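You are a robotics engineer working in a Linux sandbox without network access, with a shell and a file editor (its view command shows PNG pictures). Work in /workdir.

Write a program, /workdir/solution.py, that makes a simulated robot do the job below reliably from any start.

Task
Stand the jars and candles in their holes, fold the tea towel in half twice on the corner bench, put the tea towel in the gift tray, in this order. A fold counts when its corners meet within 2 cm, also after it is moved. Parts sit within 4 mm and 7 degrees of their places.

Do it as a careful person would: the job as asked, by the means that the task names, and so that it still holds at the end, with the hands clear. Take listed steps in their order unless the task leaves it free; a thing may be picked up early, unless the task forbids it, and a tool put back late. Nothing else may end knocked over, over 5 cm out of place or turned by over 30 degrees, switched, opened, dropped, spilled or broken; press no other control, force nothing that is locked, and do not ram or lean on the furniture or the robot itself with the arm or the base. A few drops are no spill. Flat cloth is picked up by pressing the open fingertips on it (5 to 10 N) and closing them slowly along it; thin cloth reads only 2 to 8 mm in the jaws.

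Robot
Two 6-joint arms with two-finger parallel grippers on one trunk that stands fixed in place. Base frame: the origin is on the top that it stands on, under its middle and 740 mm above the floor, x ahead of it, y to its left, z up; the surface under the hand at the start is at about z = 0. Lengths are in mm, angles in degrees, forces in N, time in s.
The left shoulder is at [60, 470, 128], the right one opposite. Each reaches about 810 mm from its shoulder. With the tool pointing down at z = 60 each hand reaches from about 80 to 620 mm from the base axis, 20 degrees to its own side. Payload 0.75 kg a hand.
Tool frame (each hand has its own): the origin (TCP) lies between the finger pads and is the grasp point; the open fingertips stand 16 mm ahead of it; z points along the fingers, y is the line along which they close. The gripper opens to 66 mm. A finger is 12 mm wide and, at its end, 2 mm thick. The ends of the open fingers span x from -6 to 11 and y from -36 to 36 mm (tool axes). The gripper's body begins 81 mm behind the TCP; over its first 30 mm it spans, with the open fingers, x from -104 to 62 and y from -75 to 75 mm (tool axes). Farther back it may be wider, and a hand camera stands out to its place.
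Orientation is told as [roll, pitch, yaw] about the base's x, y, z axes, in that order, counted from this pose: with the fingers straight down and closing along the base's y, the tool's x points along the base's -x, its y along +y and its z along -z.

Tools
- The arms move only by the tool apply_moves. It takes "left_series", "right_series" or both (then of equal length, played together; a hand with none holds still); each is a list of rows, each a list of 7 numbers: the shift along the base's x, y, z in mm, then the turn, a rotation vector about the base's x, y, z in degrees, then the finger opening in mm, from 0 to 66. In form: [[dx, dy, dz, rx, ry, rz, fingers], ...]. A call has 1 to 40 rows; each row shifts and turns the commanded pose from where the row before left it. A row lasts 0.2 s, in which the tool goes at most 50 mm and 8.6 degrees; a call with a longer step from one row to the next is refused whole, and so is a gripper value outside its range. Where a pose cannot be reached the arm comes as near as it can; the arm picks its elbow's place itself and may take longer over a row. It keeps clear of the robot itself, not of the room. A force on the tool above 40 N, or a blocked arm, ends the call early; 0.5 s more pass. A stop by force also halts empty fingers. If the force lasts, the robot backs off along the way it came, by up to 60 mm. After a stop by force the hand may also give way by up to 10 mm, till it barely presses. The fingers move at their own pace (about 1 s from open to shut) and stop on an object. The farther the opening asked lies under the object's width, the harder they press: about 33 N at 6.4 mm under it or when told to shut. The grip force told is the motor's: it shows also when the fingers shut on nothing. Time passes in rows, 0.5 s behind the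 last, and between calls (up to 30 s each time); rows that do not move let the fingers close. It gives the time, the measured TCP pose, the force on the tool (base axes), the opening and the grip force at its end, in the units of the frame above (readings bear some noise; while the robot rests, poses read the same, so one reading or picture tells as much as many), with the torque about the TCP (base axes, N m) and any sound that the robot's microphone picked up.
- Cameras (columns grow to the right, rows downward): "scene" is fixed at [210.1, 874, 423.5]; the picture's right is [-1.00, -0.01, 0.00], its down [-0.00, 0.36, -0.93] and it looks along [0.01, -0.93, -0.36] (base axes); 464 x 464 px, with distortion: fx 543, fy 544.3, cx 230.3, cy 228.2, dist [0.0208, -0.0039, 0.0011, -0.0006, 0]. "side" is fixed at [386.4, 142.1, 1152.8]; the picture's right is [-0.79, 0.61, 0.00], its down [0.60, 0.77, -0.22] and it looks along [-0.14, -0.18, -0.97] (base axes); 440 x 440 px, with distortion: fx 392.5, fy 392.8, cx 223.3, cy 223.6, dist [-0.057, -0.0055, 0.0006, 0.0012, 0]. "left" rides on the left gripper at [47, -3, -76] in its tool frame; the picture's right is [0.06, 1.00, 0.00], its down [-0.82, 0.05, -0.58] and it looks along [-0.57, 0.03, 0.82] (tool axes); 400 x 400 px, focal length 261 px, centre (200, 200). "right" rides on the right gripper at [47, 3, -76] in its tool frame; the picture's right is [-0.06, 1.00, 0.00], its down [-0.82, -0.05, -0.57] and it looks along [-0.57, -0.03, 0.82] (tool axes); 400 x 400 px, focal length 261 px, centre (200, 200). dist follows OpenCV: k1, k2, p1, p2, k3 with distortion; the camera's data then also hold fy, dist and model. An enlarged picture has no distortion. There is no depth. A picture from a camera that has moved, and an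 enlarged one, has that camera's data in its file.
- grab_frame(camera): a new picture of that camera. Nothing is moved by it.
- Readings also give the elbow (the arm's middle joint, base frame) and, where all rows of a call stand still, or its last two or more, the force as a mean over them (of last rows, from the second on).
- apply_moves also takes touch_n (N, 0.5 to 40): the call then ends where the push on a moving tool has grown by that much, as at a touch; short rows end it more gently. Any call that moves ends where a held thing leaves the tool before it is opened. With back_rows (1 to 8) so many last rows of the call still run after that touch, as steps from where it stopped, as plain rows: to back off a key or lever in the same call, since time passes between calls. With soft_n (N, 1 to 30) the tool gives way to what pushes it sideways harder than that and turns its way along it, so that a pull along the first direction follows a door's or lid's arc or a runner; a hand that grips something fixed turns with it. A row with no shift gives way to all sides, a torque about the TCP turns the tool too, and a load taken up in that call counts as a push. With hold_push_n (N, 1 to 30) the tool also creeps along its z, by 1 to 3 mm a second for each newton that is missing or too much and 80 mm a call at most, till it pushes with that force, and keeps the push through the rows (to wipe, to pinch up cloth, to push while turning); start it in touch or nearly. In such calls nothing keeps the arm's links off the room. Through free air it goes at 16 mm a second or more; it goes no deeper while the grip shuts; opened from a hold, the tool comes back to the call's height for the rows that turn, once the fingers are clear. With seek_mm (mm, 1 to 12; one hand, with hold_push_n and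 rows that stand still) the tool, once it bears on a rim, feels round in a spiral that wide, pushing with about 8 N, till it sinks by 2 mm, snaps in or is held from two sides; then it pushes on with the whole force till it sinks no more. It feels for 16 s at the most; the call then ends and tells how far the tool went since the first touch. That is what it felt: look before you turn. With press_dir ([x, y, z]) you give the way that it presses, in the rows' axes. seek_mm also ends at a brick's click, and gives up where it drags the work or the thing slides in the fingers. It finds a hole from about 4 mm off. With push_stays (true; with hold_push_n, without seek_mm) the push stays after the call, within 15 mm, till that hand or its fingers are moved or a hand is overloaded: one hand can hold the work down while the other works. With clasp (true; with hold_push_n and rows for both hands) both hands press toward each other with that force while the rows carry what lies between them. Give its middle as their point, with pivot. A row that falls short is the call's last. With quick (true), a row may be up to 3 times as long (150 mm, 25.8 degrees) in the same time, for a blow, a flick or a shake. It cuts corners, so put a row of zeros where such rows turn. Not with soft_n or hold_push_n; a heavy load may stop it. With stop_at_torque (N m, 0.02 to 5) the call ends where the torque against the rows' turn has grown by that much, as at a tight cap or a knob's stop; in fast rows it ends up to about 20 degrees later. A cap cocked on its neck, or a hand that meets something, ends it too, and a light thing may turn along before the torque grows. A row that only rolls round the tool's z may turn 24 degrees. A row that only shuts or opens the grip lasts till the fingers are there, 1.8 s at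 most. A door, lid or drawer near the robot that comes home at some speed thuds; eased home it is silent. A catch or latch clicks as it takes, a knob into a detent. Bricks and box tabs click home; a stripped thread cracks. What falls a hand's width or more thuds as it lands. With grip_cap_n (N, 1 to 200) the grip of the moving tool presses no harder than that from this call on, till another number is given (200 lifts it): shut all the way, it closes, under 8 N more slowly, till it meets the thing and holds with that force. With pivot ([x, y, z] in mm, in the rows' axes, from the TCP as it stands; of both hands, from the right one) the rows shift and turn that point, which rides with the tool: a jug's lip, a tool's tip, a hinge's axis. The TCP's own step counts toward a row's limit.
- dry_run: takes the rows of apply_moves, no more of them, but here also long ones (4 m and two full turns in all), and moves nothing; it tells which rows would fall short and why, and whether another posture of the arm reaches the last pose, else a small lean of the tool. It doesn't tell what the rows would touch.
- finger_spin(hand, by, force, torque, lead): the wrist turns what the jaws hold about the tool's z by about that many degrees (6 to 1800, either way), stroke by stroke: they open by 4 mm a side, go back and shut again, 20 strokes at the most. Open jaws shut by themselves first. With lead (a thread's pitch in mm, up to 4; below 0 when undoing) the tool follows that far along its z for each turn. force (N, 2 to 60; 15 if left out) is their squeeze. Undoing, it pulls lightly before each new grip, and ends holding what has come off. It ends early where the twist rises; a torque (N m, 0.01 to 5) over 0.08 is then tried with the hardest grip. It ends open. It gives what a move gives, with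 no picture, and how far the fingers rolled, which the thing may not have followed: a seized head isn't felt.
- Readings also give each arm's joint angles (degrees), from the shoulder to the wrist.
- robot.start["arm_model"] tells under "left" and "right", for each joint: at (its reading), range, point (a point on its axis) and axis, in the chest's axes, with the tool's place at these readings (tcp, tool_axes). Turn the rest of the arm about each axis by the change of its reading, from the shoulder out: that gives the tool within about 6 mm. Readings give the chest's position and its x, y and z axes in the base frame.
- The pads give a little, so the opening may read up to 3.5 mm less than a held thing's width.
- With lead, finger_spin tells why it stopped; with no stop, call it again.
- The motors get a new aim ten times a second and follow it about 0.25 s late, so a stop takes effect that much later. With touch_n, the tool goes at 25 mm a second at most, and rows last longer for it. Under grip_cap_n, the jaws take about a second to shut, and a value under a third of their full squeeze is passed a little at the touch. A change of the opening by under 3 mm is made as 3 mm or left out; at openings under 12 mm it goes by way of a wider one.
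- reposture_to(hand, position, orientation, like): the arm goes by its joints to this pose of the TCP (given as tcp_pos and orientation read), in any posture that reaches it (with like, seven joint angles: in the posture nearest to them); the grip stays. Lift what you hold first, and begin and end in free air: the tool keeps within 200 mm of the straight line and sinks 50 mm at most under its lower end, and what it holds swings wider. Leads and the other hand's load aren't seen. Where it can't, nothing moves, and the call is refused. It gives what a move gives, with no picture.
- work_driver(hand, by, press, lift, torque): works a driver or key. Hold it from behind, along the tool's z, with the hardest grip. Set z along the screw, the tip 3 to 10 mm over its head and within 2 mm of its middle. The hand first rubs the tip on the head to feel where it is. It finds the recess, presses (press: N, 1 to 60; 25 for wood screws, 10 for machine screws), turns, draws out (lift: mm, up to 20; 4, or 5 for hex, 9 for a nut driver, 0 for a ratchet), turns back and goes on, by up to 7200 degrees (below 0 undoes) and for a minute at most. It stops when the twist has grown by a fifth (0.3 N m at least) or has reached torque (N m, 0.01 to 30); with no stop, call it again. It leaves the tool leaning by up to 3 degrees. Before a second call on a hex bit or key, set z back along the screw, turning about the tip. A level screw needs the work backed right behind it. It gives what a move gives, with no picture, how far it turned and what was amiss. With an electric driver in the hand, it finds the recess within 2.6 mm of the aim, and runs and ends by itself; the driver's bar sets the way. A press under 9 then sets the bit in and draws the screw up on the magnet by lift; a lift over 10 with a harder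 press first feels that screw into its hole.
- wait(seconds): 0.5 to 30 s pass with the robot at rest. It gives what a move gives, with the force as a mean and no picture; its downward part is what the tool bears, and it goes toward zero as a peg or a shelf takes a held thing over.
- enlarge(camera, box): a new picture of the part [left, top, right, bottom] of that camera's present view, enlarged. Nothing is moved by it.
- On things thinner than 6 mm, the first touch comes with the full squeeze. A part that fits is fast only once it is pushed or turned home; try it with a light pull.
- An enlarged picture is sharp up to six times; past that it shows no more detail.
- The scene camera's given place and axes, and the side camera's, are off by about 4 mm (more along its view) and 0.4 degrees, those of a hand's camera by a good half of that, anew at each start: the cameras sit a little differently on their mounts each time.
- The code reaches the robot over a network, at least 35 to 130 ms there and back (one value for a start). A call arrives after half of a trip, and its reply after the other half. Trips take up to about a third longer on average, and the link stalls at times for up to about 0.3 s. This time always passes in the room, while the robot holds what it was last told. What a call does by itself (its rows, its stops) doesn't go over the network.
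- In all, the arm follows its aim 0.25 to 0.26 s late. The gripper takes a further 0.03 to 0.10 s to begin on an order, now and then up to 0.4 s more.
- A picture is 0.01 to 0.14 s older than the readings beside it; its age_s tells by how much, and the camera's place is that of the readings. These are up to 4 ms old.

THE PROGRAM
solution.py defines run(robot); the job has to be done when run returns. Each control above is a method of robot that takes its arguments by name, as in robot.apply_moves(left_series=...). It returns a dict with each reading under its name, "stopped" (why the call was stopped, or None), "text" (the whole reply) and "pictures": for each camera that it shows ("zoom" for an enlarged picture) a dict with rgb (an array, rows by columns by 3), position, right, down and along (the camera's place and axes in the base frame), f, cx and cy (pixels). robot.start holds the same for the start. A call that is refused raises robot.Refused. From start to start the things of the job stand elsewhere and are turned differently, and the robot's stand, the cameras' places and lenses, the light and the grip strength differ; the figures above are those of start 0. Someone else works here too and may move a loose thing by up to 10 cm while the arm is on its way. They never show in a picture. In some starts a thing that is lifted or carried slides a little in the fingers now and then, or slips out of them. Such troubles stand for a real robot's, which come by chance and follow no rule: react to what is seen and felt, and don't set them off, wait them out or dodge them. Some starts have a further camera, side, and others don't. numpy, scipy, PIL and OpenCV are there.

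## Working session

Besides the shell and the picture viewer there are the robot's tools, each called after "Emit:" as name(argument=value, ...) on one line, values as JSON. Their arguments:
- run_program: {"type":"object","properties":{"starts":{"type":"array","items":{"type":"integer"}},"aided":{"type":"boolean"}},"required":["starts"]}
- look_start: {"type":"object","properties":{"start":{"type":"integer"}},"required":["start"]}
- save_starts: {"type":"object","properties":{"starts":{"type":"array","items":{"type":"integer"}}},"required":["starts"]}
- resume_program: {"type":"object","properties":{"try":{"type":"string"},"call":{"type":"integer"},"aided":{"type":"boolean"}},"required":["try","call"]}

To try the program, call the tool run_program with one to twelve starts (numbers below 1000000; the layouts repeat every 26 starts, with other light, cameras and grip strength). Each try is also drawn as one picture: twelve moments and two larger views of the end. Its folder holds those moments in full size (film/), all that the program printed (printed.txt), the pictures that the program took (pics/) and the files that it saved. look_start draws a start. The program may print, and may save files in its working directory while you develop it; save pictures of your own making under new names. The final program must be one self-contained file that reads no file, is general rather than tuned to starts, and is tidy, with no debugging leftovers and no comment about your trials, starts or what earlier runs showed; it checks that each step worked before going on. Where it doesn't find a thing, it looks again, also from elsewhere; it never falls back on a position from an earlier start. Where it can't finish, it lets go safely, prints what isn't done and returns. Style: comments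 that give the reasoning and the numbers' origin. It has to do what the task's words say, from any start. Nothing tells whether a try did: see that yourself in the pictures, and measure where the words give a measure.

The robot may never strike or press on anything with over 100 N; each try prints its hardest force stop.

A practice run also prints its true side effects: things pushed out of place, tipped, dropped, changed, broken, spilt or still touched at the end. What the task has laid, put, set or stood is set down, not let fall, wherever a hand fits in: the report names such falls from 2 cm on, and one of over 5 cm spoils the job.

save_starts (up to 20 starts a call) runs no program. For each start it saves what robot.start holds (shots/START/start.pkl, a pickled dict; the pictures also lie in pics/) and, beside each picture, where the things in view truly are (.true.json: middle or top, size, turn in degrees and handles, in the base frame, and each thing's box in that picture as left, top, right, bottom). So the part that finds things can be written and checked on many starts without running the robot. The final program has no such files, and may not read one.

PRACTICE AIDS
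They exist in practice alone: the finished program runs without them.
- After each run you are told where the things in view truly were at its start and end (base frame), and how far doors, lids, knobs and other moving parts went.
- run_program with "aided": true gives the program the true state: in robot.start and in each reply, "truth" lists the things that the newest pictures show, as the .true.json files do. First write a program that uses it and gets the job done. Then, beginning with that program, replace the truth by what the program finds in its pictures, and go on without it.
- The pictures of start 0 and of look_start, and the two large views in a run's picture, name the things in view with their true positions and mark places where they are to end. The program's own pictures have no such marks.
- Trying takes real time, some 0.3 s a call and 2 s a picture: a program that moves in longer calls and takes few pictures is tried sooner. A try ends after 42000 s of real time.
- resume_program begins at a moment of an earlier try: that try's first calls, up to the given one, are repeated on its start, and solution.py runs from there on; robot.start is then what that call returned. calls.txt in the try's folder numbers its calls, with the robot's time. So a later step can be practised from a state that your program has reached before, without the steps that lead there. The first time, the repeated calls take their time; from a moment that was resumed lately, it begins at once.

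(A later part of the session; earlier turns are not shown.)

View /workdir/runs/162_start108/film.png

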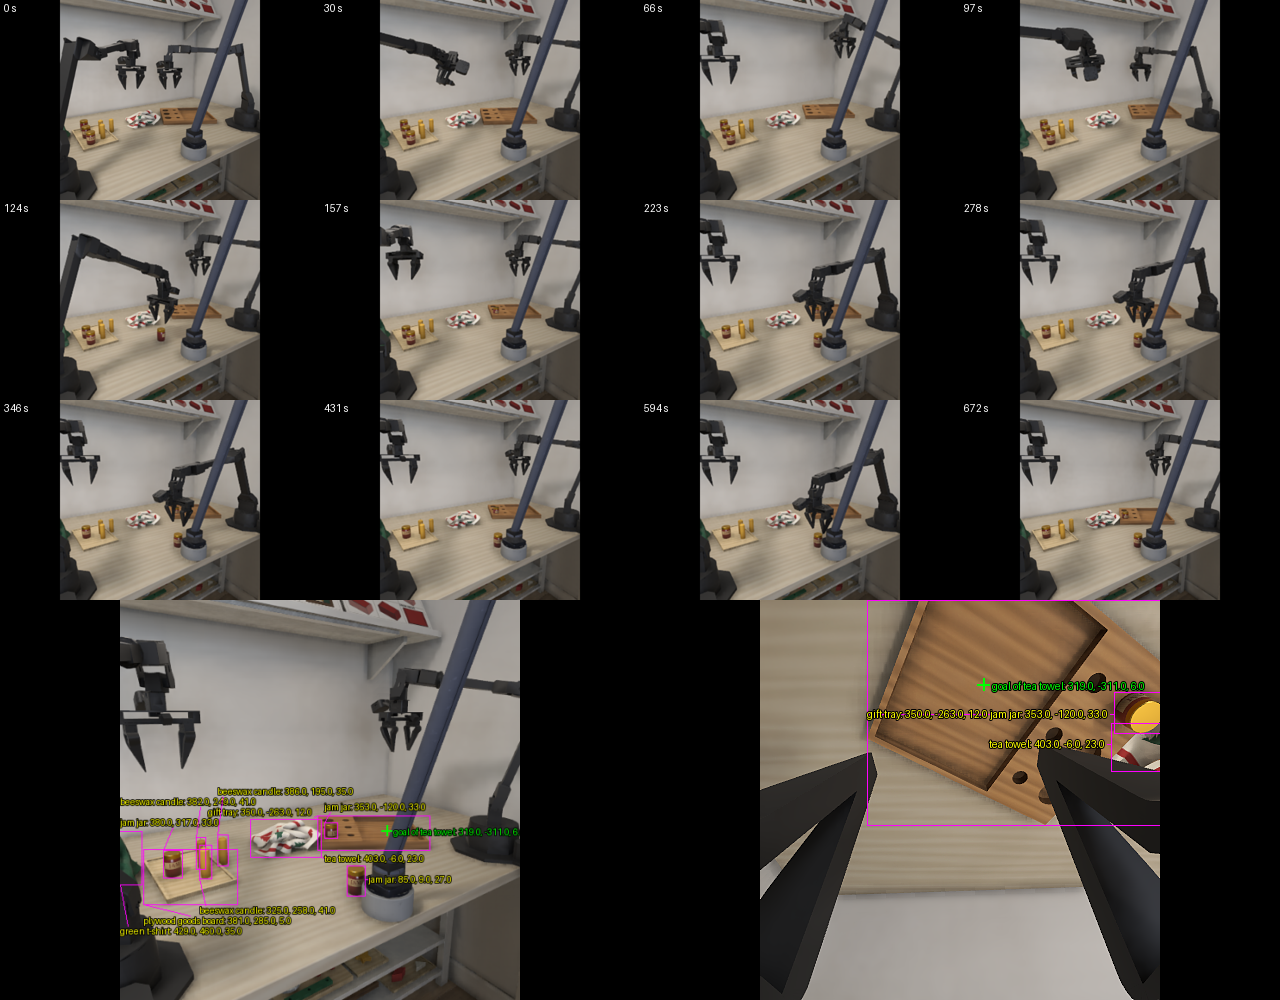

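```bash
cd /workdir; cat src/80_spread.py
```

```text
# ---------------------------------------------------------------- handling cloth

# A grip sits this far inside a long edge, on the stripe.
GRIP_INSET = 21.0
# This opening gathers the top layer alone.
PINCH = 44


def tipped(hand, place, angle, roll=0.0, leans=range(15, 75, 3), opening=0, side=None):
    """The fingertips at `place`, closing along `angle` and tipped that way by `roll`.

    They lean to the right of it (`side` 1, as suits the left hand) or to the left by the first of
    `leans` that is within reach. With an `opening`, the place is that of the lower fingertip."""
    def leaning(lean):
        axes = turn(-roll * toward(angle + 90)) @ tool_axes(angle - 90 * (side or SIDE[hand]), lean)
        return tip_at(place + np.sign(opening * axes[2, 1]) * (opening / 2 + 1) * axes[:, 1], axes)

    return max(map(leaning, leans), key=lambda pose: min(joint_margin(hand, *pose), 2))


class ClothHands:
    """Looks at the towel, and presses, drags, pinches and carries it."""

    def __init__(self, body, eyes):
        self.body, self.eyes, self.site = body, eyes, Site(eyes)
        self.lane_middle, self.lane_angle, self.lane_gap = vec(320, 30, 0), 0.0, 0.0
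        self.has_hung = False
        self.chance = np.random.default_rng(0)

    def tip(self, hand):
        place, axes = self.body.arm[hand].pose
        return place + axes @ TIP

    def in_lane(self, along, across, height=0.0):
        return self.lane_middle + turn_z(self.lane_angle) @ vec(along, across, height)

    def look(self, height=2.0):
        """The whole towel, seen by both hands from above the lane, or from elsewhere if need be."""
        pictures = []
        for x, y in ((0, 0), (70, 0), (0, 130), (0, -130), (-70, 0), (0, -280)):
            middle = self.lane_middle + [x, y, 0]
            self.body.travel({hand: looking_at(hand, middle + [-60, 130 * SIDE[hand], 380],
                                               middle + [80, 50 * SIDE[hand], 0], 180 - 15 * SIDE[hand])
                              for hand in HANDS}, opening=66)
            pictures += [self.eyes.look(hand) for hand in HANDS]
            for picture in pictures[-2:]:
                self.site.notice(picture)
            cloth = Cloth(pictures, height)
            if cloth.whole:
                return Cloth(pictures + [self.eyes.look(hand, cloth.rim[::20], 50) for hand in HANDS], height)
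        raise Trouble("the tea towel is not to be seen")

    def look_over(self, hand, points):
        """An enlarged picture of these points from above."""
        middle = np.mean(points, axis=0)
        poses = [looking_at(hand, middle + back * toward(heading(SHOULDER[hand] - middle)) + height * UP, middle, facing)
                 for facing in range(0, 360, 15) for back, height in ((30, 330), (50, 390), (110, 400))]
        pose = max(poses, key=lambda pose: 20 * min(joint_margin(hand, *pose) - 3, 0) - 2 * overreach(hand, *pose)
                   + 40 * -pose[1][2, 2] + min(self.eyes.room_in_view(hand, pose, points), 25) - 0.05 * abs(joints(hand, *pose)[5]))
        self.body.travel({hand: pose, OTHER[hand]: parked(OTHER[hand])}, opening=66)
        return self.eyes.look(hand, points, 15)

    def view(self, hand, height=3.0):
        return Cloth([self.eyes.look(hand)], height)

    def views(self):
        return {hand: self.view(hand) for hand in HANDS}

    def shifts_seen(self, views, layers, places, within):
        """How far each hand sees the towel lie beside its layer, at its place; None where it cannot tell."""
        return {hand: layers[hand].shift_at(places[hand], views[hand].trees(), within) for hand in views}

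    def sight(self, poses, layers, places):
        """The shifts as seen from these poses close above the towel.

        From the height of an overview the two hands disagree by up to 10 mm."""
        self.body.travel(poses, opening=66, height=120)
        shifts = self.shifts_seen(self.views(), layers, places, 16)
        if any(shift is None for shift in shifts.values()):
            raise Slip
        return shifts

    def touch_down(self, poses, opening, push, rows=3):
        """Sets the fingertips on the cloth from above, in one steady descent so that both bear."""
        body = self.body
        for hand in HANDS:
            if hand not in poses and body.arm[hand].place[2] > 100 and abs(body.arm[hand].place[1]) < 300:
                body.park([hand])
        body.travel({hand: lifted(pose, 50) for hand, pose in poses.items()}, opening=opening, height=120)
        body.follow({hand: [lifted(pose, 16)] for hand, pose in poses.items()}, speed=100)
        body.follow({hand: [lifted(pose, -1)] for hand, pose in poses.items()}, speed=40, bearing=True)
        body.fingers(poses, [opening] * rows, hold_push_n=push)

    def come_down(self, poses):
        """Brings the hands exactly to these poses just above the bench."""
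        self.carry([{hand: lifted(pose, 14) for hand, pose in poses.items()}])
        self.body.settle(poses, speed=60)

    def lift_off(self, hands, by=50):
        # A push leaves the command some 20 mm below the fingertips.
        self.body.shift({hand: (by + 20) * UP for hand in hands}, rows=4)

    def glide(self, paths, step=14.0, **options):
        """Shifts and turns the commands as they stand, level, by the steps between the given poses."""
        rows = {hand: [] for hand in paths}
        for k in range(1, len(next(iter(paths.values())))):
            moves = {hand: vec(on_bench(path[k][0] - path[k - 1][0]), rotvec(path[k][1] @ path[k - 1][1].T))
                     for hand, path in paths.items()}
            count = int(max(max(norm(move[:3]) / step, norm(move[3:]) / 6) for move in moves.values())) + 1
            for hand, move in moves.items():
                rows[hand] += [vec(move / count, self.body.arm[hand].asked_opening).tolist()] * count
        return self.body.apply(rows, **options)

    def press_on(self, tracks, push, turned=0.0):
        """Presses shut fingertips on the first of each hand's places; gives poses for them all, or None.

        `turned` tells how far the cloth has turned at each. The fingers follow that as far as they can,
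        or they would twist a ripple into it."""
        def way(hand, yaw, lean, share):
            track = tracks[hand]
            poses = [tip_at(place, tool_axes(along, lean)) for place, along in zip(track, yaw + share * turned * np.ones(len(track)))]
            return (0.5 * lean + 0.1 * abs(wrap(yaw - heading(track[0] - SHOULDER[hand]))) + 30 * (1 - share)
                    + max(overreach(hand, *pose) for pose in poses)), poses

        choices = list(product(range(0, 360, 30), (0, 15, 30), (1, 0.5, 0) if np.any(turned) else [1]))
        paths, short = self.site.best_ways({hand: [way(hand, *choice) for choice in choices] for hand in tracks}, 0)
        if short > 4:
            return None
        self.touch_down({hand: path[0] for hand, path in paths.items()}, 0, push, rows=2)
        return paths

    def drag(self, tracks, turned=0.0, push=3):
        """Draws the cloth along each hand's list of places; says whether they were within reach."""
        if paths := self.press_on(tracks, push, turned):
            self.glide(paths, hold_push_n=push)
            self.lift_off(paths)
        return bool(paths)

    def pinch(self, poses, push):
        """Gathers a ridge of cloth in each hand; steps of 4 mm make the jaws shut evenly."""
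        self.touch_down(poses, PINCH, push)
        if self.body.fingers(poses, [*range(PINCH - 4, 11, -4), 0], hold_push_n=push):
            self.body.fingers(poses, [0, 0])

    def empty(self, hands):
        """Those of the hands that hold no cloth: a doubled layer reads 2 mm or more."""
        return [hand for hand in hands if self.body.arm[hand].opening < 1.3]

    def take_up(self, ways, again=2):
        """Pinches the cloth in the best of these ways and lifts it a little; gives the poses, or None.

        A pinch comes up empty where only one fingertip bears, so it is tried again, tilted either way."""
        paths, short = self.site.best_ways(ways, PINCH)
        if short > 4:
            return None
        poses = {hand: path[0] for hand, path in paths.items()}
        self.pinch(poses, 8)
        for tilt in (0.8, -0.8)[:again]:
            if empty := self.empty(poses):
                self.let_go(empty)
                self.pinch({hand: (poses[hand][0], poses[hand][1] @ turn([tilt, 0, 0])) for hand in empty}, 10)
        if self.empty(poses):
            self.let_go(list(poses))
            return None
        self.lift_off(poses, 30)
        return poses

    def let_go(self, hands):
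        self.body.fingers(hands, [PINCH])
        self.lift_off(hands)

    @staticmethod
    def edge_grips(edge, inward):
        """Ways to pinch up a ridge that ends at this place of a long edge: best on the stripe."""
        return [(abs(lean - 12) + 3 * deeper, [tip_at(edge + (GRIP_INSET + deeper) * inward, tool_axes(heading(inward), lean))])
                for lean in range(-12, 46, 6) for deeper in (0, 7, 14, 21)]

    @staticmethod
    def held_span(hand, pose, edge):
        """How far beside the towel's middle line a hand has to stay for the ridge to be just taut."""
        return SIDE[hand] * (WIDTH / 2 + 1 - norm(on_bench(pose[0] + pose[1] @ TIP - edge)))

    def facing_poses(self, middle, angle, spans, roll=0.0):
        """Both hands facing each other about `middle`, leaning in as little as their reach allows.

        `spans` gives each fingertip's place along and across `angle`; `roll` tips the fingers along it."""
        return {hand: tipped(hand, middle + turn_z(angle) @ vec(spans[hand], 0), angle, roll) for hand in HANDS}

    def holding(self):
        return [hand for hand in HANDS if self.body.arm[hand].asked_opening == 0 and not self.empty([hand])]

    def carry(self, steps, **options):
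        """Takes the hands through these sets of poses; raises Slip unless they arrive with what they held."""
        holding = [] if "opening" in options else self.holding()
        stopped = self.body.follow({hand: [poses[hand] for poses in steps] for hand in steps[0]}, **options)
        if holding and (stopped or self.empty(holding)
                        or any(norm(self.body.arm[hand].place - pose[0]) > 30 for hand, pose in steps[-1].items())):
            raise Slip

    def set_down(self):
        """Lets go of the towel; if it hangs from a hand, that lays it along the lane first."""
        arms, holding = self.body.arm, self.holding()
        if holding and (middle := np.mean([self.tip(hand) for hand in holding], axis=0))[2] > 60:
            if len(holding) < 2:
                self.body.park([OTHER[holding[0]]], opening=66)
            ways = [self.in_lane(-100, 0, middle[2]) - middle, self.in_lane(100, 0, 15) - middle]
            self.body.follow({hand: [within_reach(hand, arms[hand].place + way, arms[hand].axes) for way in ways]
                              for hand in holding}, speed=120)
        self.let_go([hand for hand in HANDS if hand in holding or self.tip(hand)[2] < 100] or HANDS)


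# ---------------------------------------------------------------- spreading the towel out

def end_pairs(corners, outward):
    """Pairs of open corners that belong to one end, the left hand's first; the best toward `outward` first."""
    pairs = []
    for one, other in product(corners, corners):
        way, between = unit(one.way() + other.way()), other.at(0) - one.at(0)
        if (one.side > other.side and one.way() @ other.way() > 0.4 and abs(between @ way) < 90
                and 40 < between @ np.cross(UP, way) < WIDTH and one.merit + other.merit > 110):
            pairs.append((one, other) if between[1] < 0 else (other, one))
    return sorted(pairs, key=lambda pair: -sum(corner.merit + corner.at(0) @ outward for corner in pair))


class Spreader(ClothHands):
    """Draws the heap apart till one end lies open, hangs the towel from that end and lays it out.

    Where they can, the fingers press on a single layer: a fold that is pressed stays as a kink."""

    def room(self, points):
        """How far places on the bench lie from anything that a fingertip could strike."""
        return np.min([self.site.gap(points)] + [np.linalg.norm((points - part.foot)[..., :2], axis=-1) - 25
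                                                 for part in self.site.loose_parts], axis=0)

    def press_spot(self, cloth, corners, direction):
        """The free spot farthest toward `direction`: at an open corner, or else on a stripe, or else any."""
        def merit(corner):
            # A square fold looks like a corner, but has no opposite one that is of the same hand.
            opposite = any(other.side == corner.side and norm(other.at(0) - corner.at(0)) > 170 for other in corners)
            return corner.at(16) @ direction + 20 * opposite + 0.08 * corner.at(0)[0]

        outermost = (cloth.rim @ direction).max()
        outer = [corner for corner in corners
                 if corner.square and corner.at(0) @ direction > outermost - 50 and self.room(corner.at(16)) > 22]
        if outer:
            return max(outer, key=merit).at(16, 1)
        inside = distance_to(~cloth.mask) > 10
        spots = raised(cloth.plan.xy[inside], 0)
        return spots[(spots @ direction + 30 * cloth.stripes()[inside] + 20 * np.minimum(self.room(spots) - 28, 0)).argmax()]

    def track(self, start, goal):
        """A way for a fingertip from `start` to `goal` that bends round what is in between."""
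        points, ways = np.linspace(start, goal, 13), np.array([toward(angle) for angle in range(0, 360, 20)])
        for _ in range(60):
            points[1:-1] += (points[:-2] + points[2:] - 2 * points[1:-1]) / 4
            for point in points[1:]:
                if (lack := 36 - self.room(point)) > 0:
                    point += lack * ways[self.room(point + 5 * ways).argmax()]
        return list(points)

    def far_left(self):
        """Where the heap's left corner is to go: the far left corner of the lane, or a free spot near it."""
        spots = np.array([self.in_lane(along, across) for along in range(170, 50, -10) for across in range(110, 0, -5)])
        return spots[(np.linalg.norm(spots - spots[0], axis=1) + 5 * np.maximum(36 - self.room(spots), 0)).argmin()]

    def pull_apart(self, cloth, corners):
        """Pulls the heap's two ends apart along a diagonal of the lane, to 390 of their 430 mm.

        While the right end lies on the tray, the left one goes first, which thins the heap out."""
        axis = unit(cloth.farthest_from(cloth.middle) - cloth.middle)
        axis = axis * np.sign(axis @ toward(50)) if cloth.span > 280 else toward(90)
        spots = {hand: self.press_spot(cloth, corners, SIDE[hand] * axis) for hand in HANDS}
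        tail = norm(cloth.rim[(cloth.rim @ axis).argmin()] - spots[RIGHT])
        goal = self.far_left()
        left = {LEFT: self.track(spots[LEFT], goal)}
        right = {RIGHT: self.track(spots[RIGHT], goal - (390 - max(tail - 25, 0)) * toward(self.lane_angle + 27))}
        return self.first_drag([left | right, left, right] if tail < 50 or cloth.span > 280 else [left, left | right])

    def first_drag(self, choices):
        """Makes the first of these drags that is within reach and long enough to change something."""
        return any(self.drag(tracks) for tracks in choices if max(norm(way[-1] - way[0]) for way in tracks.values()) > 35)

    def widen(self, pair):
        """Draws the longer stripe of an end away from the shorter one, which comes free by that."""
        short, long = sorted(pair, key=lambda corner: corner.length)
        spot, out = long.at(20 if long.square else max(80, long.start + 20), 1), -long.side * np.cross(UP, long.way())
        goal = spot + (205 - (spot - short.at(20)) @ out) * out
        hands = sorted(HANDS, key=lambda hand: norm(goal - SHOULDER[hand]))
        return any(self.drag({hand: self.track(spot, goal)}) for hand in hands)

    def hang_out(self, pair):
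        """Hangs the towel from a ridge near one end, so that it falls open, and lays it along the lane.

        Says whether it got hold of it."""
        grips, edges, ways = {}, {}, {}
        for hand, corner in zip(HANDS, pair):
            grips[hand] = max(min(corner.length - 25, 75.0), corner.start + 20, 30.0)
            edges[hand] = corner.at(grips[hand], -STRIPE_INSET)
            ways[hand] = self.edge_grips(edges[hand], corner.side * np.cross(UP, corner.way(grips[hand])))
        if not (poses := self.take_up(ways)):
            return False
        grip = np.mean(list(grips.values()))
        spans = {hand: (grip - grips[hand], self.held_span(hand, poses[hand], edges[hand])) for hand in HANDS}
        hang, first, last = LENGTH - grip, -210, 190 - np.ptp(list(grips.values())) / 2
        pose = lambda along, height: self.facing_poses(self.in_lane(along, 0, height), self.lane_angle, spans)
        self.carry([pose(0, 0.7 * hang), pose(first, hang + 25)], speed=140, rest=4)
        # The hands go farther than the towel is long, so that its hem trails and does not tuck under.
        self.carry([pose(first + share * (last - first), 4 + height * hang)
                    for share, height in ((0, 0.98), (0.2, 0.88), (0.45, 0.6), (0.75, 0.27), (1, 0.02))], speed=120)
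        self.let_go(HANDS)
        self.has_hung = True
        return True

    def shake_out(self, cloth, corners):
        """Hangs the towel from one spot at its rim and lays it down anew along the lane's diagonal."""
        for angle in self.chance.permutation(range(0, 360, 45)):
            spot = self.press_spot(cloth, corners, toward(angle))
            inward = unit(cloth.middle - spot)
            ways = [(lean, [tip_at(spot + 20 * inward, tool_axes(heading(inward) + side, lean))])
                    for side in (90, -90) for lean in (0, 15, 30)]
            if self.take_up({LEFT: ways}):
                start, goal = self.in_lane(-150, -50), self.far_left()
                self.carry([{LEFT: tipped(LEFT, place, heading(place - SHOULDER[LEFT]) + 90)}
                            for place in (self.in_lane(0, 0, 300), start + 430 * UP, goal + 10 * UP)], speed=140)
                self.let_go([LEFT])
                return True
        return False

    def flat_side(self, hand, pictures):
        """The towel as this hand sees it, counted from its near end, if the hand's side of it lies flat.

        The far end may be folded over, as long as that leaves the middle free for a pinch."""
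        cloth, side = Cloth([picture for picture in pictures if picture.hand == hand]), SIDE[hand]
        found = top_layer(cloth, toward(self.lane_angle))
        if found is None or len(found.own) < 6 or abs(wrap(found.angle - self.lane_angle)) > 18:
            return None
        # A wavy hem may keep the first column of trees from being found.
        for layer in (found, found.counted_from(TREE_COLUMNS[0] - TREE_COLUMNS[1])):
            ends = [cloth.reach(layer.at(20, side * v), -layer.u) - 20 for v in (32, 100)]
            length = 230 + cloth.reach(layer.at(230, side * 100), layer.u)
            us = np.arange(20, 221, 5)
            hem = cloth.at(cloth.mask, layer.at(us, side * (WIDTH / 2 - 8)))
            stripe = cloth.at(grow(cloth.red, 2), layer.at(us, side * (WIDTH / 2 - STRIPE_INSET)))
            if (np.abs(ends).max() < 11 and length > 290 and min(hem.mean(), stripe.mean()) > 0.88
                    and TREE_COLUMNS[2] <= layer.own[:, 0].max() <= TREE_COLUMNS[-1]):
                layer.ear = 25 * np.sqrt(2) - cloth.reach(layer.at(25, side * (WIDTH / 2 - 25)), unit(side * layer.v - layer.u))
                return layer
        return None

    def flat_layers(self, cloth):
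        """The flat towel as each hand sees it, or None."""
        layers = {hand: self.flat_side(hand, cloth.pictures) for hand in HANDS}
        return layers if all(layers.values()) else None

    def open_ear(self, hand, layer):
        """Takes this hand's near corner, which is turned up, by its tip and bends it the other way.

        Merely pressed flat, it would spring up again. Says whether there was a tip to take."""
        side, body = SIDE[hand], self.body
        corner, inward = on_bench(layer.at(0, side * WIDTH / 2)), unit(layer.u - side * layer.v)
        # A dog-ear stands on a line 14 mm in from the corner. The tip is carried in over the towel,
        # pointing backward, so that the cloth leaves the jaws in a sharp bend.
        steps = ((14, 50, 0), (14, 7, 0), (40, 50, 20), (100, 65, 50), (155, 30, 50), (100, 65, 50), (35, 45, 50), (8, 18, 50))
        ways = [(abs(lean), [tipped(hand, corner + along * inward + height * UP, heading(inward), roll, [lean], 0, facing)
                             for along, height, roll in steps]) for lean in range(-20, 21, 10) for facing in (1, -1)]
        paths, short = self.site.best_ways({hand: ways}, 44)
        if short > 4:
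            return False
        above, grip, *bend = paths[hand]
        body.travel({hand: above, OTHER[hand]: parked(OTHER[hand])}, opening=PINCH, height=100)
        body.settle({hand: grip}, speed=60)
        body.fingers([hand], [0, 0])
        if held := body.arm[hand].opening > 0.6:
            body.follow({hand: bend}, speed=80)
        body.fingers([hand], [24])
        body.move(hand, body.arm[hand].place + 60 * UP - 15 * inward)
        return held

    def choose_lane(self):
        self.lane_middle, self.lane_angle, self.lane_gap = self.site.lane()

    def survey(self):
        cloth = self.look()
        self.choose_lane()
        return cloth

    def clear_tray(self):
        """Draws the towel off the tray's holes if it lies on or near them; gives it as last seen."""
        for _ in range(5):
            cloth = self.survey()
            holes = np.array([self.eyes.tray.to_base(at, 0) for _, at in HOLES])
            if cloth.distance(holes).min() > 42:
                return cloth
            corners = open_corners(cloth)
            nearest_hole = holes[cloth.distance(holes).argmin()]
            if not self.first_drag([
                    {LEFT: self.track(self.press_spot(cloth, corners, toward(90)), self.far_left())},
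                    {RIGHT: self.track(self.press_spot(cloth, corners, unit(nearest_hole - cloth.middle)), self.in_lane(0, 10))}]):
                self.shake_out(cloth, corners)
        raise Trouble("the tea towel cannot be taken off the tray")

    def spread(self):
        """Works on the towel till it lies flat in the lane, face up; gives its layers.

        A corner that the heap has bent under would stay so in the folds. Hung from its near end,
        the towel turns over, end for end; that corner then stands up and can be mended."""
        far_end_bent, widened, pulls, mends = False, False, 0, 0
        for rounds_left in range(16, 0, -1):
            cloth = self.survey()
            layers = self.flat_layers(cloth)
            face_down = layers and not layers[LEFT].face_up(cloth)
            if face_down:
                hand = max(HANDS, key=lambda hand: layers[hand].ear)
                mends += 1
                if layers[hand].ear > 3.5 * mends and mends < 4 and self.open_ear(hand, layers[hand]):
                    continue
            elif layers and (rounds_left < 7 or not far_end_bent and all(layer.ear < 18 for layer in layers.values())):
                return layers
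            # The end by which the towel has hung lies at the far side, folded over.
            corners, outward = open_corners(cloth), toward(0) * (-0.3 if self.has_hung else 0.05)
            pairs = end_pairs(corners, outward) if cloth.span > 290 else []
            narrow = pairs and norm(pairs[0][0].at(40) - pairs[0][1].at(40)) < 150
            if widened := narrow and not widened and self.widen(pairs[0]):
                pulls = 0
            elif hung := next(filter(self.hang_out, pairs[:2]), None):
                far_end_bent, pulls, mends = not face_down and not all(corner.square for corner in hung), 0, 0
            elif pulls < 3 and self.pull_apart(cloth, corners):
                pulls += 1
            else:
                pulls = 0
                self.shake_out(cloth, corners)
        raise Trouble("the tea towel cannot be spread out")
```

```bash
cd /workdir; cat dev/off.py; cat src/70_cloth_sight.py
```

```text
import sys,pickle,glob,json; sys.path.insert(0,'/workdir/dev')
import numpy as np
_src=''.join(open(p).read() for p in sorted(glob.glob('/workdir/src/*.py')))
exec(compile(_src,'/workdir/dev/_all.py','exec')); open('/workdir/dev/_all.py','w').write(_src)
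np.set_printoptions(precision=2,suppress=True,linewidth=200)
def ori2R(o): return Rotation.from_euler('xyz',o,degrees=True).as_matrix()@FINGERS_DOWN
def rawpic(h,p,last,rgb=None,tint=None):
    ax=Rotation.from_matrix(np.array([p['right'],p['down'],p['along']]).T).as_matrix()
    return Picture(h,p['rgb'] if rgb is None else rgb,Lens(vec(p['position']),ax,p['f'],vec(p['cx'],p['cy'])),(vec(last[h+'_tcp_pos']),ori2R(last[h+'_orientation'])),last[h+'_opening'],tint)
def shot(s): return pickle.load(open(f'/workdir/shots/{s}/start.pkl','rb'))
def truth(s): return json.load(open(f'/workdir/shots/{s}/pics/000_scene.true.json'))['things']
class FakeRobot:
    def __init__(s,start): s.start=start
def mkeyes(st):
    b=Body(FakeRobot(shot(st%26) if isinstance(st,int) else st)); return b,Eyes(b)
def kept(run,n):
    d=pickle.load(open(f'/workdir/runs/{run}/k{n:03d}.pkl','rb')); rgb=cv2.imread(f'/workdir/runs/{run}/p{n:03d}.png')[:,:,::-1]
    p=Picture(d['hand'],rgb,Lens(*d['lens']),d['tool'],d['opening'],d['tint']); p.truth=d['truth']; return p
def towel_truth(p): return np.array([t for t in p.truth if t['name']=='tea towel'][0]['own_corners'])
def plan_rgb(p,plan,z=2): return np.clip(plan.draw(p.lens,p.rgb,z),0,255).astype(np.uint8)[:,:,::-1].copy()
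def moves(run):
    f=open(f'/workdir/runs/{run}/moves.pkl','rb'); o=[]
    while True:
        try: o.append(pickle.load(f))
        except EOFError: return o
def jac(h,q):
    fr,el,wr,tcp=links(h,q); s=-SIDE[h]
    ax=[s*fr[0][:,2],fr[1][:,1],fr[2][:,1],s*fr[3][:,2],fr[4][:,1],s*fr[5][:,2]]; pv=[SHOULDER[h]]*2+[el]+[wr]*3
    return np.array([vec(np.cross(a,tcp-p)/1000,a) for a,p in zip(ax,pv)]).T


# ---------------------------------------------------------------- seeing the towel

# The towel and its print, measured in pictures: a stripe along each long edge, and six columns
# of three trees between them, which all point across the towel the same way.
LENGTH, WIDTH = 390.0, 270.0
STRIPE_INSET, STRIPE_WIDTH = 18.6, 10.0
TREE_COLUMNS, TREE_ROWS = 32.5 + 65.0 * np.arange(6), -68.5 + 66.0 * np.arange(3)
HALF_TREE = np.array([[26, 0], [11, 8.7], [10.4, 4.4], [-1, 12.3], [-1.7, 6.9], [-13.8, 16], [-13.7, 3.3], [-19, 3.1]])
TREE = np.vstack([HALF_TREE, HALF_TREE[:0:-1] * [1, -1]])
TREE_AREA = 665.0


def border(mask):
    """The cells along the mask's longest outline, anticlockwise."""
    return max(cv2.findContours(mask.astype(np.uint8), cv2.RETR_EXTERNAL, cv2.CHAIN_APPROX_NONE)[0], key=len)[::-1, 0]


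def smooth_mean(image, weight, sigma):
    """The weighted mean around each cell; worked out at an eighth of the size, for speed."""
    small = lambda full: blur(cv2.resize(full.astype(np.float32), None, fx=1 / 8, fy=1 / 8,
                                         interpolation=cv2.INTER_AREA), sigma / 8)
    overall = (image * weight).sum() / max(weight.sum(), 1)
    return cv2.resize((small(image * weight) + 1e-3 * overall) / (small(weight) + 1e-3), image.shape[::-1])


def cloth_colours(picture, plan, height):
    """Per cell: how white it is (0 on the bench, 1 on the towel), and whether it is red or green."""
    seen = plan.draw(picture.lens, shrink(picture.free, 2), height) > 0.99
    warmth, yellow, redness, light = (plan.draw(picture.lens, channel, height) for channel in (
        blur(picture.warmth, 0.6), picture.yellow, picture.redness, picture.light))
    red = seen & (yellow < -0.45) & (redness > 0.4) & (light > 14)
    green = seen & (yellow > 0.25) & (redness < -0.22) & (warmth < 0) & (light > 14)
    pale = seen & (abs(yellow) < 0.15) & (abs(warmth) < 0.25) & (light > 45)
    # White and bench differ little, and by the light: both are measured here, in and around the
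    # print, from which hardly any white lies farther than 40 mm.
    away = distance_to((red | green) & (blur(pale, 12) > 0.3))
    plain, white = pale & (away > 40) & (abs(warmth) < 0.09), pale & (away > 6) & (away < 12)
    blue = plan.draw(picture.lens, blur(picture.rgb[..., 2], 0.5), height)

    def toward_white(channel, bench, usual):
        above = channel - smooth_mean(channel, bench, 40)
        return above / (max(np.median(above[white]), usual / 2) if white.sum() > 300 else usual)

    cool = toward_white(-warmth, plain & (warmth > smooth_mean(warmth, plain, 40) - 0.04), 0.1)
    bright = toward_white(np.log(blue + 3), plain & (blue > 0.97 * smooth_mean(blue, plain, 40)), 0.3)
    # Shade warms the white, yet leaves it brighter than the bench; only folds are darker than that.
    # Where it is overexposed, it has no colour to go by.
    whiteness = np.maximum(cool, (cool + np.minimum(bright, 1)) / 2) * (pale & (away < 75))
    whiteness[seen & (light > 245) & (blue > 205) & (away < 40)] = 1
    # Both inks are dark in blue, and their true edge lies halfway down to that.
    dark = seen & (blue < 0.62 * cv2.dilate(cv2.erode(blue, disc(1)), disc(7)))
    red, green = (shrink(ink, 2) | dark & grow(ink, 2) for ink in (red, green))
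    return np.dstack([whiteness, red, green]), seen


class Cloth:
    """The towel from above, at 1 mm a cell.

    Each cell comes from the picture that shows it finest, or from the `favoured` hand's if that shows it."""

    plan = Plan((20, -620), (640, 480), 1.0)

    def __init__(self, pictures, height=2.0, favoured=None):
        colours, best = np.zeros(self.plan.shape + (3,), np.float32), np.zeros(self.plan.shape)
        for picture in pictures:
            if not hasattr(picture, "drawn"):
                offset = self.plan.points(height) - picture.lens.place
                drawn, seen = cloth_colours(picture, self.plan, height)
                picture.drawn = drawn, seen * picture.lens.focal * abs(offset[..., 2]) / (offset ** 2).sum(2)
            fineness = picture.drawn[1] * (100 if picture.hand == favoured else 1)
            colours[fineness > best] = picture.drawn[0][fineness > best]
            best = np.maximum(best, fineness)
        self.pictures = pictures
        self.seen = best > 0
        self.whiteness, red, green = colours[..., 0], colours[..., 1] > 0, colours[..., 2] > 0
        white = grow(shrink(self.whiteness > 0.5, 1), 1)
        ink = (red | green) & grow(white, 20)
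        whole = pieces(grow(shrink(shrink(grow(white | ink, 5), 5), 2), 2), 2000)
        whole = max(whole, key=lambda piece: min((piece & ink).sum(), (piece & white).sum()), default=white & False)
        self.mask = ndimage.binary_fill_holes(whole)
        self.red, self.ink = red & grow(self.mask, 2), ink & grow(self.mask, 2)

    def at(self, mask, points):
        return sample(mask.astype(np.float32), self.plan.cell(points))

    def distance(self, points):
        return sample(distance_to(self.mask), self.plan.cell(points), 200.0)

    @property
    def middle(self):
        return vec(self.plan.xy[self.mask].mean(0), 0)

    @property
    def rim(self):
        return raised(self.plan.place(border(self.mask)), 0)

    def farthest_from(self, place):
        rim = self.rim
        return rim[np.linalg.norm(rim - place, axis=1).argmax()]

    @property
    def span(self):
        end = self.farthest_from(self.middle)
        return norm(self.farthest_from(end) - end)

    @property
    def whole(self):
        return self.mask.any() and not (grow(self.mask, 5) & ~self.seen).any()

    def shift_from(self, earlier, place, within=16):
        """How far the print around that place lies beside where an earlier view has it; None if it does not match.

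        Unlike the finding of trees, this works on rippled cloth too."""
        def window(mask, half):
            return cv2.getRectSubPix(blur(mask, 1.0), (2 * half + 1,) * 2, tuple(self.plan.cell(place)))

        nearness = np.exp(-(np.mgrid[-100:101, -100:101] ** 2).sum(0) / 90 ** 2).astype(np.float32)
        weight, ink = nearness * window(shrink(self.seen, 3), 100), window(self.ink, 100)
        misfit, _, best, _ = cv2.minMaxLoc(cv2.matchTemplate(window(earlier.ink, 100 + within), ink, cv2.TM_SQDIFF, mask=weight))
        # A true match leaves a misfit of 0.1 to 0.4 of the print, a false one 0.85 or more.
        return vec(within - vec(best), 0) if misfit < 0.7 * ((weight * ink) ** 2).sum() else None

    def stripes(self):
        """The red that has smooth sides, as a tree has not, or is longer than a tree."""
        found = np.zeros_like(self.red)
        for piece in pieces(self.red, 150):
            cells = np.argwhere(piece).astype(np.float32)
            _, sides, _ = cv2.minAreaRect(cells)
            thick = distance_to(~piece).max()
            if max(sides) > 58 or (max(sides) > 26 and thick < 8 and len(cells) > 1.45 * thick * max(sides)):
                found |= piece
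        return found

    def trees(self):
        """Place and heading of each tree that shows whole and undistorted, so on flat cloth."""
        stencil = Plan((-45, -45), (45, 45), 0.5)
        shape = cv2.fillPoly(np.zeros(stencil.shape, np.float32), [stencil.cell(TREE).round().astype(np.int32)], 1)
        found = []
        for piece in pieces(self.ink, 0.7 * TREE_AREA):
            points = self.plan.xy[piece]
            if len(points) > 1.5 * TREE_AREA:
                continue
            middle = points.mean(0)
            inside = lambda angle: sample(shape, stencil.cell((points - middle) @ turn_z(angle)[:2, :2])).sum()
            angle = max(range(0, 360, 6), key=inside)
            angle = max(range(angle - 4, angle + 5), key=inside)
            if inside(angle) > 0.7 * (len(points) + TREE_AREA - inside(angle)):
                found.append((vec(middle, 0), angle))
        return found

    def trace_stripe(self, start, way):
        """The stripe's middle line in steps of 5 mm, as far as it is even and nearly straight."""
        line, offsets, red = [start], np.arange(-12, 12.1, 0.5), self.red.astype(np.float32)
        while len(line) < LENGTH / 5:
            ahead, across = line[-1] + 5 * way, np.cross(UP, way)
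            runs, _ = ndimage.label(sample(red, self.plan.cell(ahead + offsets[:, None] * across)) > 0.5)
            run = offsets[runs == runs[len(runs) // 2]]
            if not runs[len(runs) // 2] or abs(np.ptp(run) - STRIPE_WIDTH) > 3.5 or abs(run.mean()) > 2:
                break
            line.append(ahead + run.mean() * across)
            way = unit(2 * way + unit(line[-1] - line[max(len(line) - 4, 0)]))
        return np.array(line)

    def stripe_lines(self):
        """The middle lines of the even stretches of stripe."""
        red, lines = self.plan.xy[self.red], []
        seeds = self.plan.xy[self.stripes() & (abs(distance_to(~self.red) - STRIPE_WIDTH / 2) < 1.2)]
        while len(seeds):
            seed = seeds[len(seeds) // 2]
            near = red[np.linalg.norm(red - seed, axis=1) < 14]
            start, way = vec(near.mean(0), 0), vec(np.linalg.eigh(np.cov(near.T))[1][:, 1], 0)
            line = np.vstack([self.trace_stripe(start, -way)[:0:-1], self.trace_stripe(start, way)])
            seeds = seeds[np.linalg.norm(seeds[:, None] - np.vstack([seed, line[:, :2]]), axis=2).min(1) > 8]
            if len(line) > 6:
                lines.append(line)
        return lines

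    def reach(self, start, way):
        """How far the cloth goes on from `start`."""
        on_cloth = self.at(self.mask, start + np.arange(0, 150, 0.5)[:, None] * way) > 0.5
        return 0.5 * np.cumprod(on_cloth).sum()

    def corners(self):
        """The ends of those stripes that have their hem open beside them and run out at the outline."""
        found = []
        for whole, order, side in product(self.stripe_lines(), (1, -1), (1, -1)):
            line = whole[::order]
            ways = ndimage.uniform_filter1d(np.gradient(line, axis=0), 5, axis=0, mode="nearest") / 5
            cloth = lambda inward: self.at(self.mask, line + inward * side * np.cross(UP, ways)) > 0.5
            hem_open = np.convolve(cloth(-10) & cloth(24) & ~cloth(-26), np.ones(4), "valid") == 4
            if hem_open.any():
                first = hem_open.argmax()
                behind = [self.reach(line[first] + inward * side * np.cross(UP, ways[first]), -ways[first])
                          for inward in (-10, 0, 20, 40)]
                square = behind[1] < 22 and abs(behind[0] - behind[1]) < 6
                start = behind[1] if square else max(behind)
                if start < 90:
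                    found.append(Corner(line[first:], start, side, square))
        return found


class Corner:
    """A corner with its stripe, which lies open from `start` to `length` mm from the towel's end.

    `side` is 1 if the towel lies to the left of that stripe, else -1."""

    def __init__(self, line, start, side, square):
        self.line, self.start, self.side, self.square = line, start, side, square
        self.run = start + vec(0, np.cumsum(np.linalg.norm(np.diff(line, axis=0), axis=1)))
        self.length = self.run[-1]
        self.merit = min(self.length - start, 110) - 0.5 * start + 30 * square

    def on_line(self, u):
        return vec([np.interp(u, self.run, column) for column in self.line.T])

    def way(self, u=0.0):
        u = min(max(u, self.start + 15), self.length - 15)
        return unit(self.on_line(u + 15) - self.on_line(u - 15))

    def at(self, u, inward=0.0):
        way = self.way(u)
        return self.on_line(u) + min(u - self.start, 0) * way + inward * self.side * np.cross(UP, way)


def open_corners(cloth):
    """The corners that either hand sees; raised cloth hides some of them from the other one."""
    found = [corner for hand in HANDS for corner in Cloth(cloth.pictures, favoured=hand).corners()]
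    found.sort(key=lambda corner: -corner.merit)
    return [corner for i, corner in enumerate(found)
            if all(norm(corner.at(0) - better.at(0)) > 25 or corner.side != better.side for better in found[:i])]


class Layer:
    """A flat stretch of the towel in its own measures: u from one end, v from its middle line."""

    def __init__(self, own, places):
        self.own, self.places = own, places
        a, b = own - own.mean(0), (places - places.mean(0))[:, :2]
        self.angle = heading(((a * b).sum(), (a[:, 0] * b[:, 1] - a[:, 1] * b[:, 0]).sum()))
        self.u, self.v = toward(self.angle), toward(self.angle + 90)
        # The weave shears by a few degrees; that is allowed for as far as the trees tell of it.
        rigid = np.array([self.u, self.v])
        self.weave = rigid + np.linalg.solve(a.T @ a + 2000 * np.eye(2), a.T @ (raised(b, 0) - a @ rigid))
        self.origin = places.mean(0) - own.mean(0) @ self.weave
        self.misfit = places - self.origin - own @ self.weave
        self.shear = wrap(heading(self.weave[0]) - heading(self.weave[1]) + 90)

    def counted_from(self, u):
        return Layer(self.own - [u, 0], self.places)

    def face_up(self, cloth):
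        """The trees are red and green by turns; on the face, they point to the left as seen from the end with red corners."""
        turns = np.round(self.own[:, 0] / np.diff(TREE_COLUMNS)[0] - 0.5) + (abs(self.own[:, 1]) < 30)
        red_corners = ((cloth.at(cloth.red, self.places) - 0.5) * (-1) ** turns).sum() > 0
        return red_corners == (self.own[0, 1] in TREE_ROWS)

    def shift_at(self, place, trees, within):
        """How far the layer has moved at that place, by these trees as seen anew; None if none is near one of its own."""
        pairs = [(old, new - old, wrap(2 * (angle - heading(self.weave[1]))) / 2)
                 for new, angle in trees for old in self.places if norm(new - old) < within]
        if not pairs:
            return None
        olds, shifts, turns = map(np.array, zip(*pairs))
        weights = (np.linalg.norm(olds - place, axis=1) + 30) ** -3
        weights /= weights.sum()
        levers = olds - weights @ olds
        # A tree's heading tells as much about a turn as its place does on a lever of 25 mm.
        turned = weights @ (np.cross(levers, shifts)[:, 2] + 25 ** 2 * np.radians(turns)) / (weights @ (levers ** 2).sum(1) + 25 ** 2)
        return weights @ shifts + turned * np.cross(UP, place - weights @ olds)

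    def at(self, u, v):
        """Where that point of the cloth lies, going mostly by the trees nearest to it."""
        own = np.stack(np.broadcast_arrays(u, v), -1)
        weights = (((own[..., None, :] - self.own) ** 2).sum(-1) + 30 ** 2) ** -2.0
        return self.origin + own @ self.weave + weights @ self.misfit / weights.sum(-1)[..., None]


def top_layer(cloth, way):
    """The largest set of trees that stand as printed, as a layer whose u runs most nearly along `way`.

    Its first column is taken for the towel's first."""
    trees = cloth.trees()
    places = np.array([place for place, _ in trees])
    pitch = vec(np.diff(TREE_COLUMNS)[0], np.diff(TREE_ROWS)[0])
    best = []
    for first, (_, angle) in enumerate(trees):
        alike = np.array([abs(wrap(other - angle)) < 15 for _, other in trees])
        grid, across = {first: np.zeros(2)}, angle
        # Grown from tree to neighbouring tree, so that a slight bend does not add up.
        for _ in range(6):
            for known, new in product(list(grid), np.flatnonzero(alike)):
                step = (places[new] - places[known]) @ np.array([toward(across - 90), toward(across)]).T
                cells = np.round(step / pitch)
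                if new not in grid and abs(cells).max() == 1 and norm(step - cells * pitch) < 6 + 2 * (len(grid) < 2):
                    grid[new] = grid[known] + cells
            if len(grid) > 1:
                across = Layer(np.array(list(grid.values())) * pitch, places[list(grid)]).angle + 90
        best = max(best, list(grid.items()), key=len)
    if len(best) < 2:
        return None
    cells, places = np.array([cell for _, cell in best]), places[[index for index, _ in best]]
    cells -= cells.min(0)
    if cells[:, 1].max() > 2:
        return None

    def stripes_shown(layer):
        return sum(cloth.at(cloth.red, layer.at(np.arange(10, 180, 5), side * (WIDTH / 2 - STRIPE_INSET))).mean()
                   for side in (1, -1))

    sign = np.sign(Layer(cells * pitch, places).u @ way)
    us = TREE_COLUMNS[0] + (sign * cells[:, 0] - (sign * cells[:, 0]).min()) * pitch[0]
    return max((Layer(np.c_[us, sign * TREE_ROWS[cells[:, 1].astype(int) + row]], places)
                for row in range(3 - int(cells[:, 1].max()))), key=stripes_shown)
```

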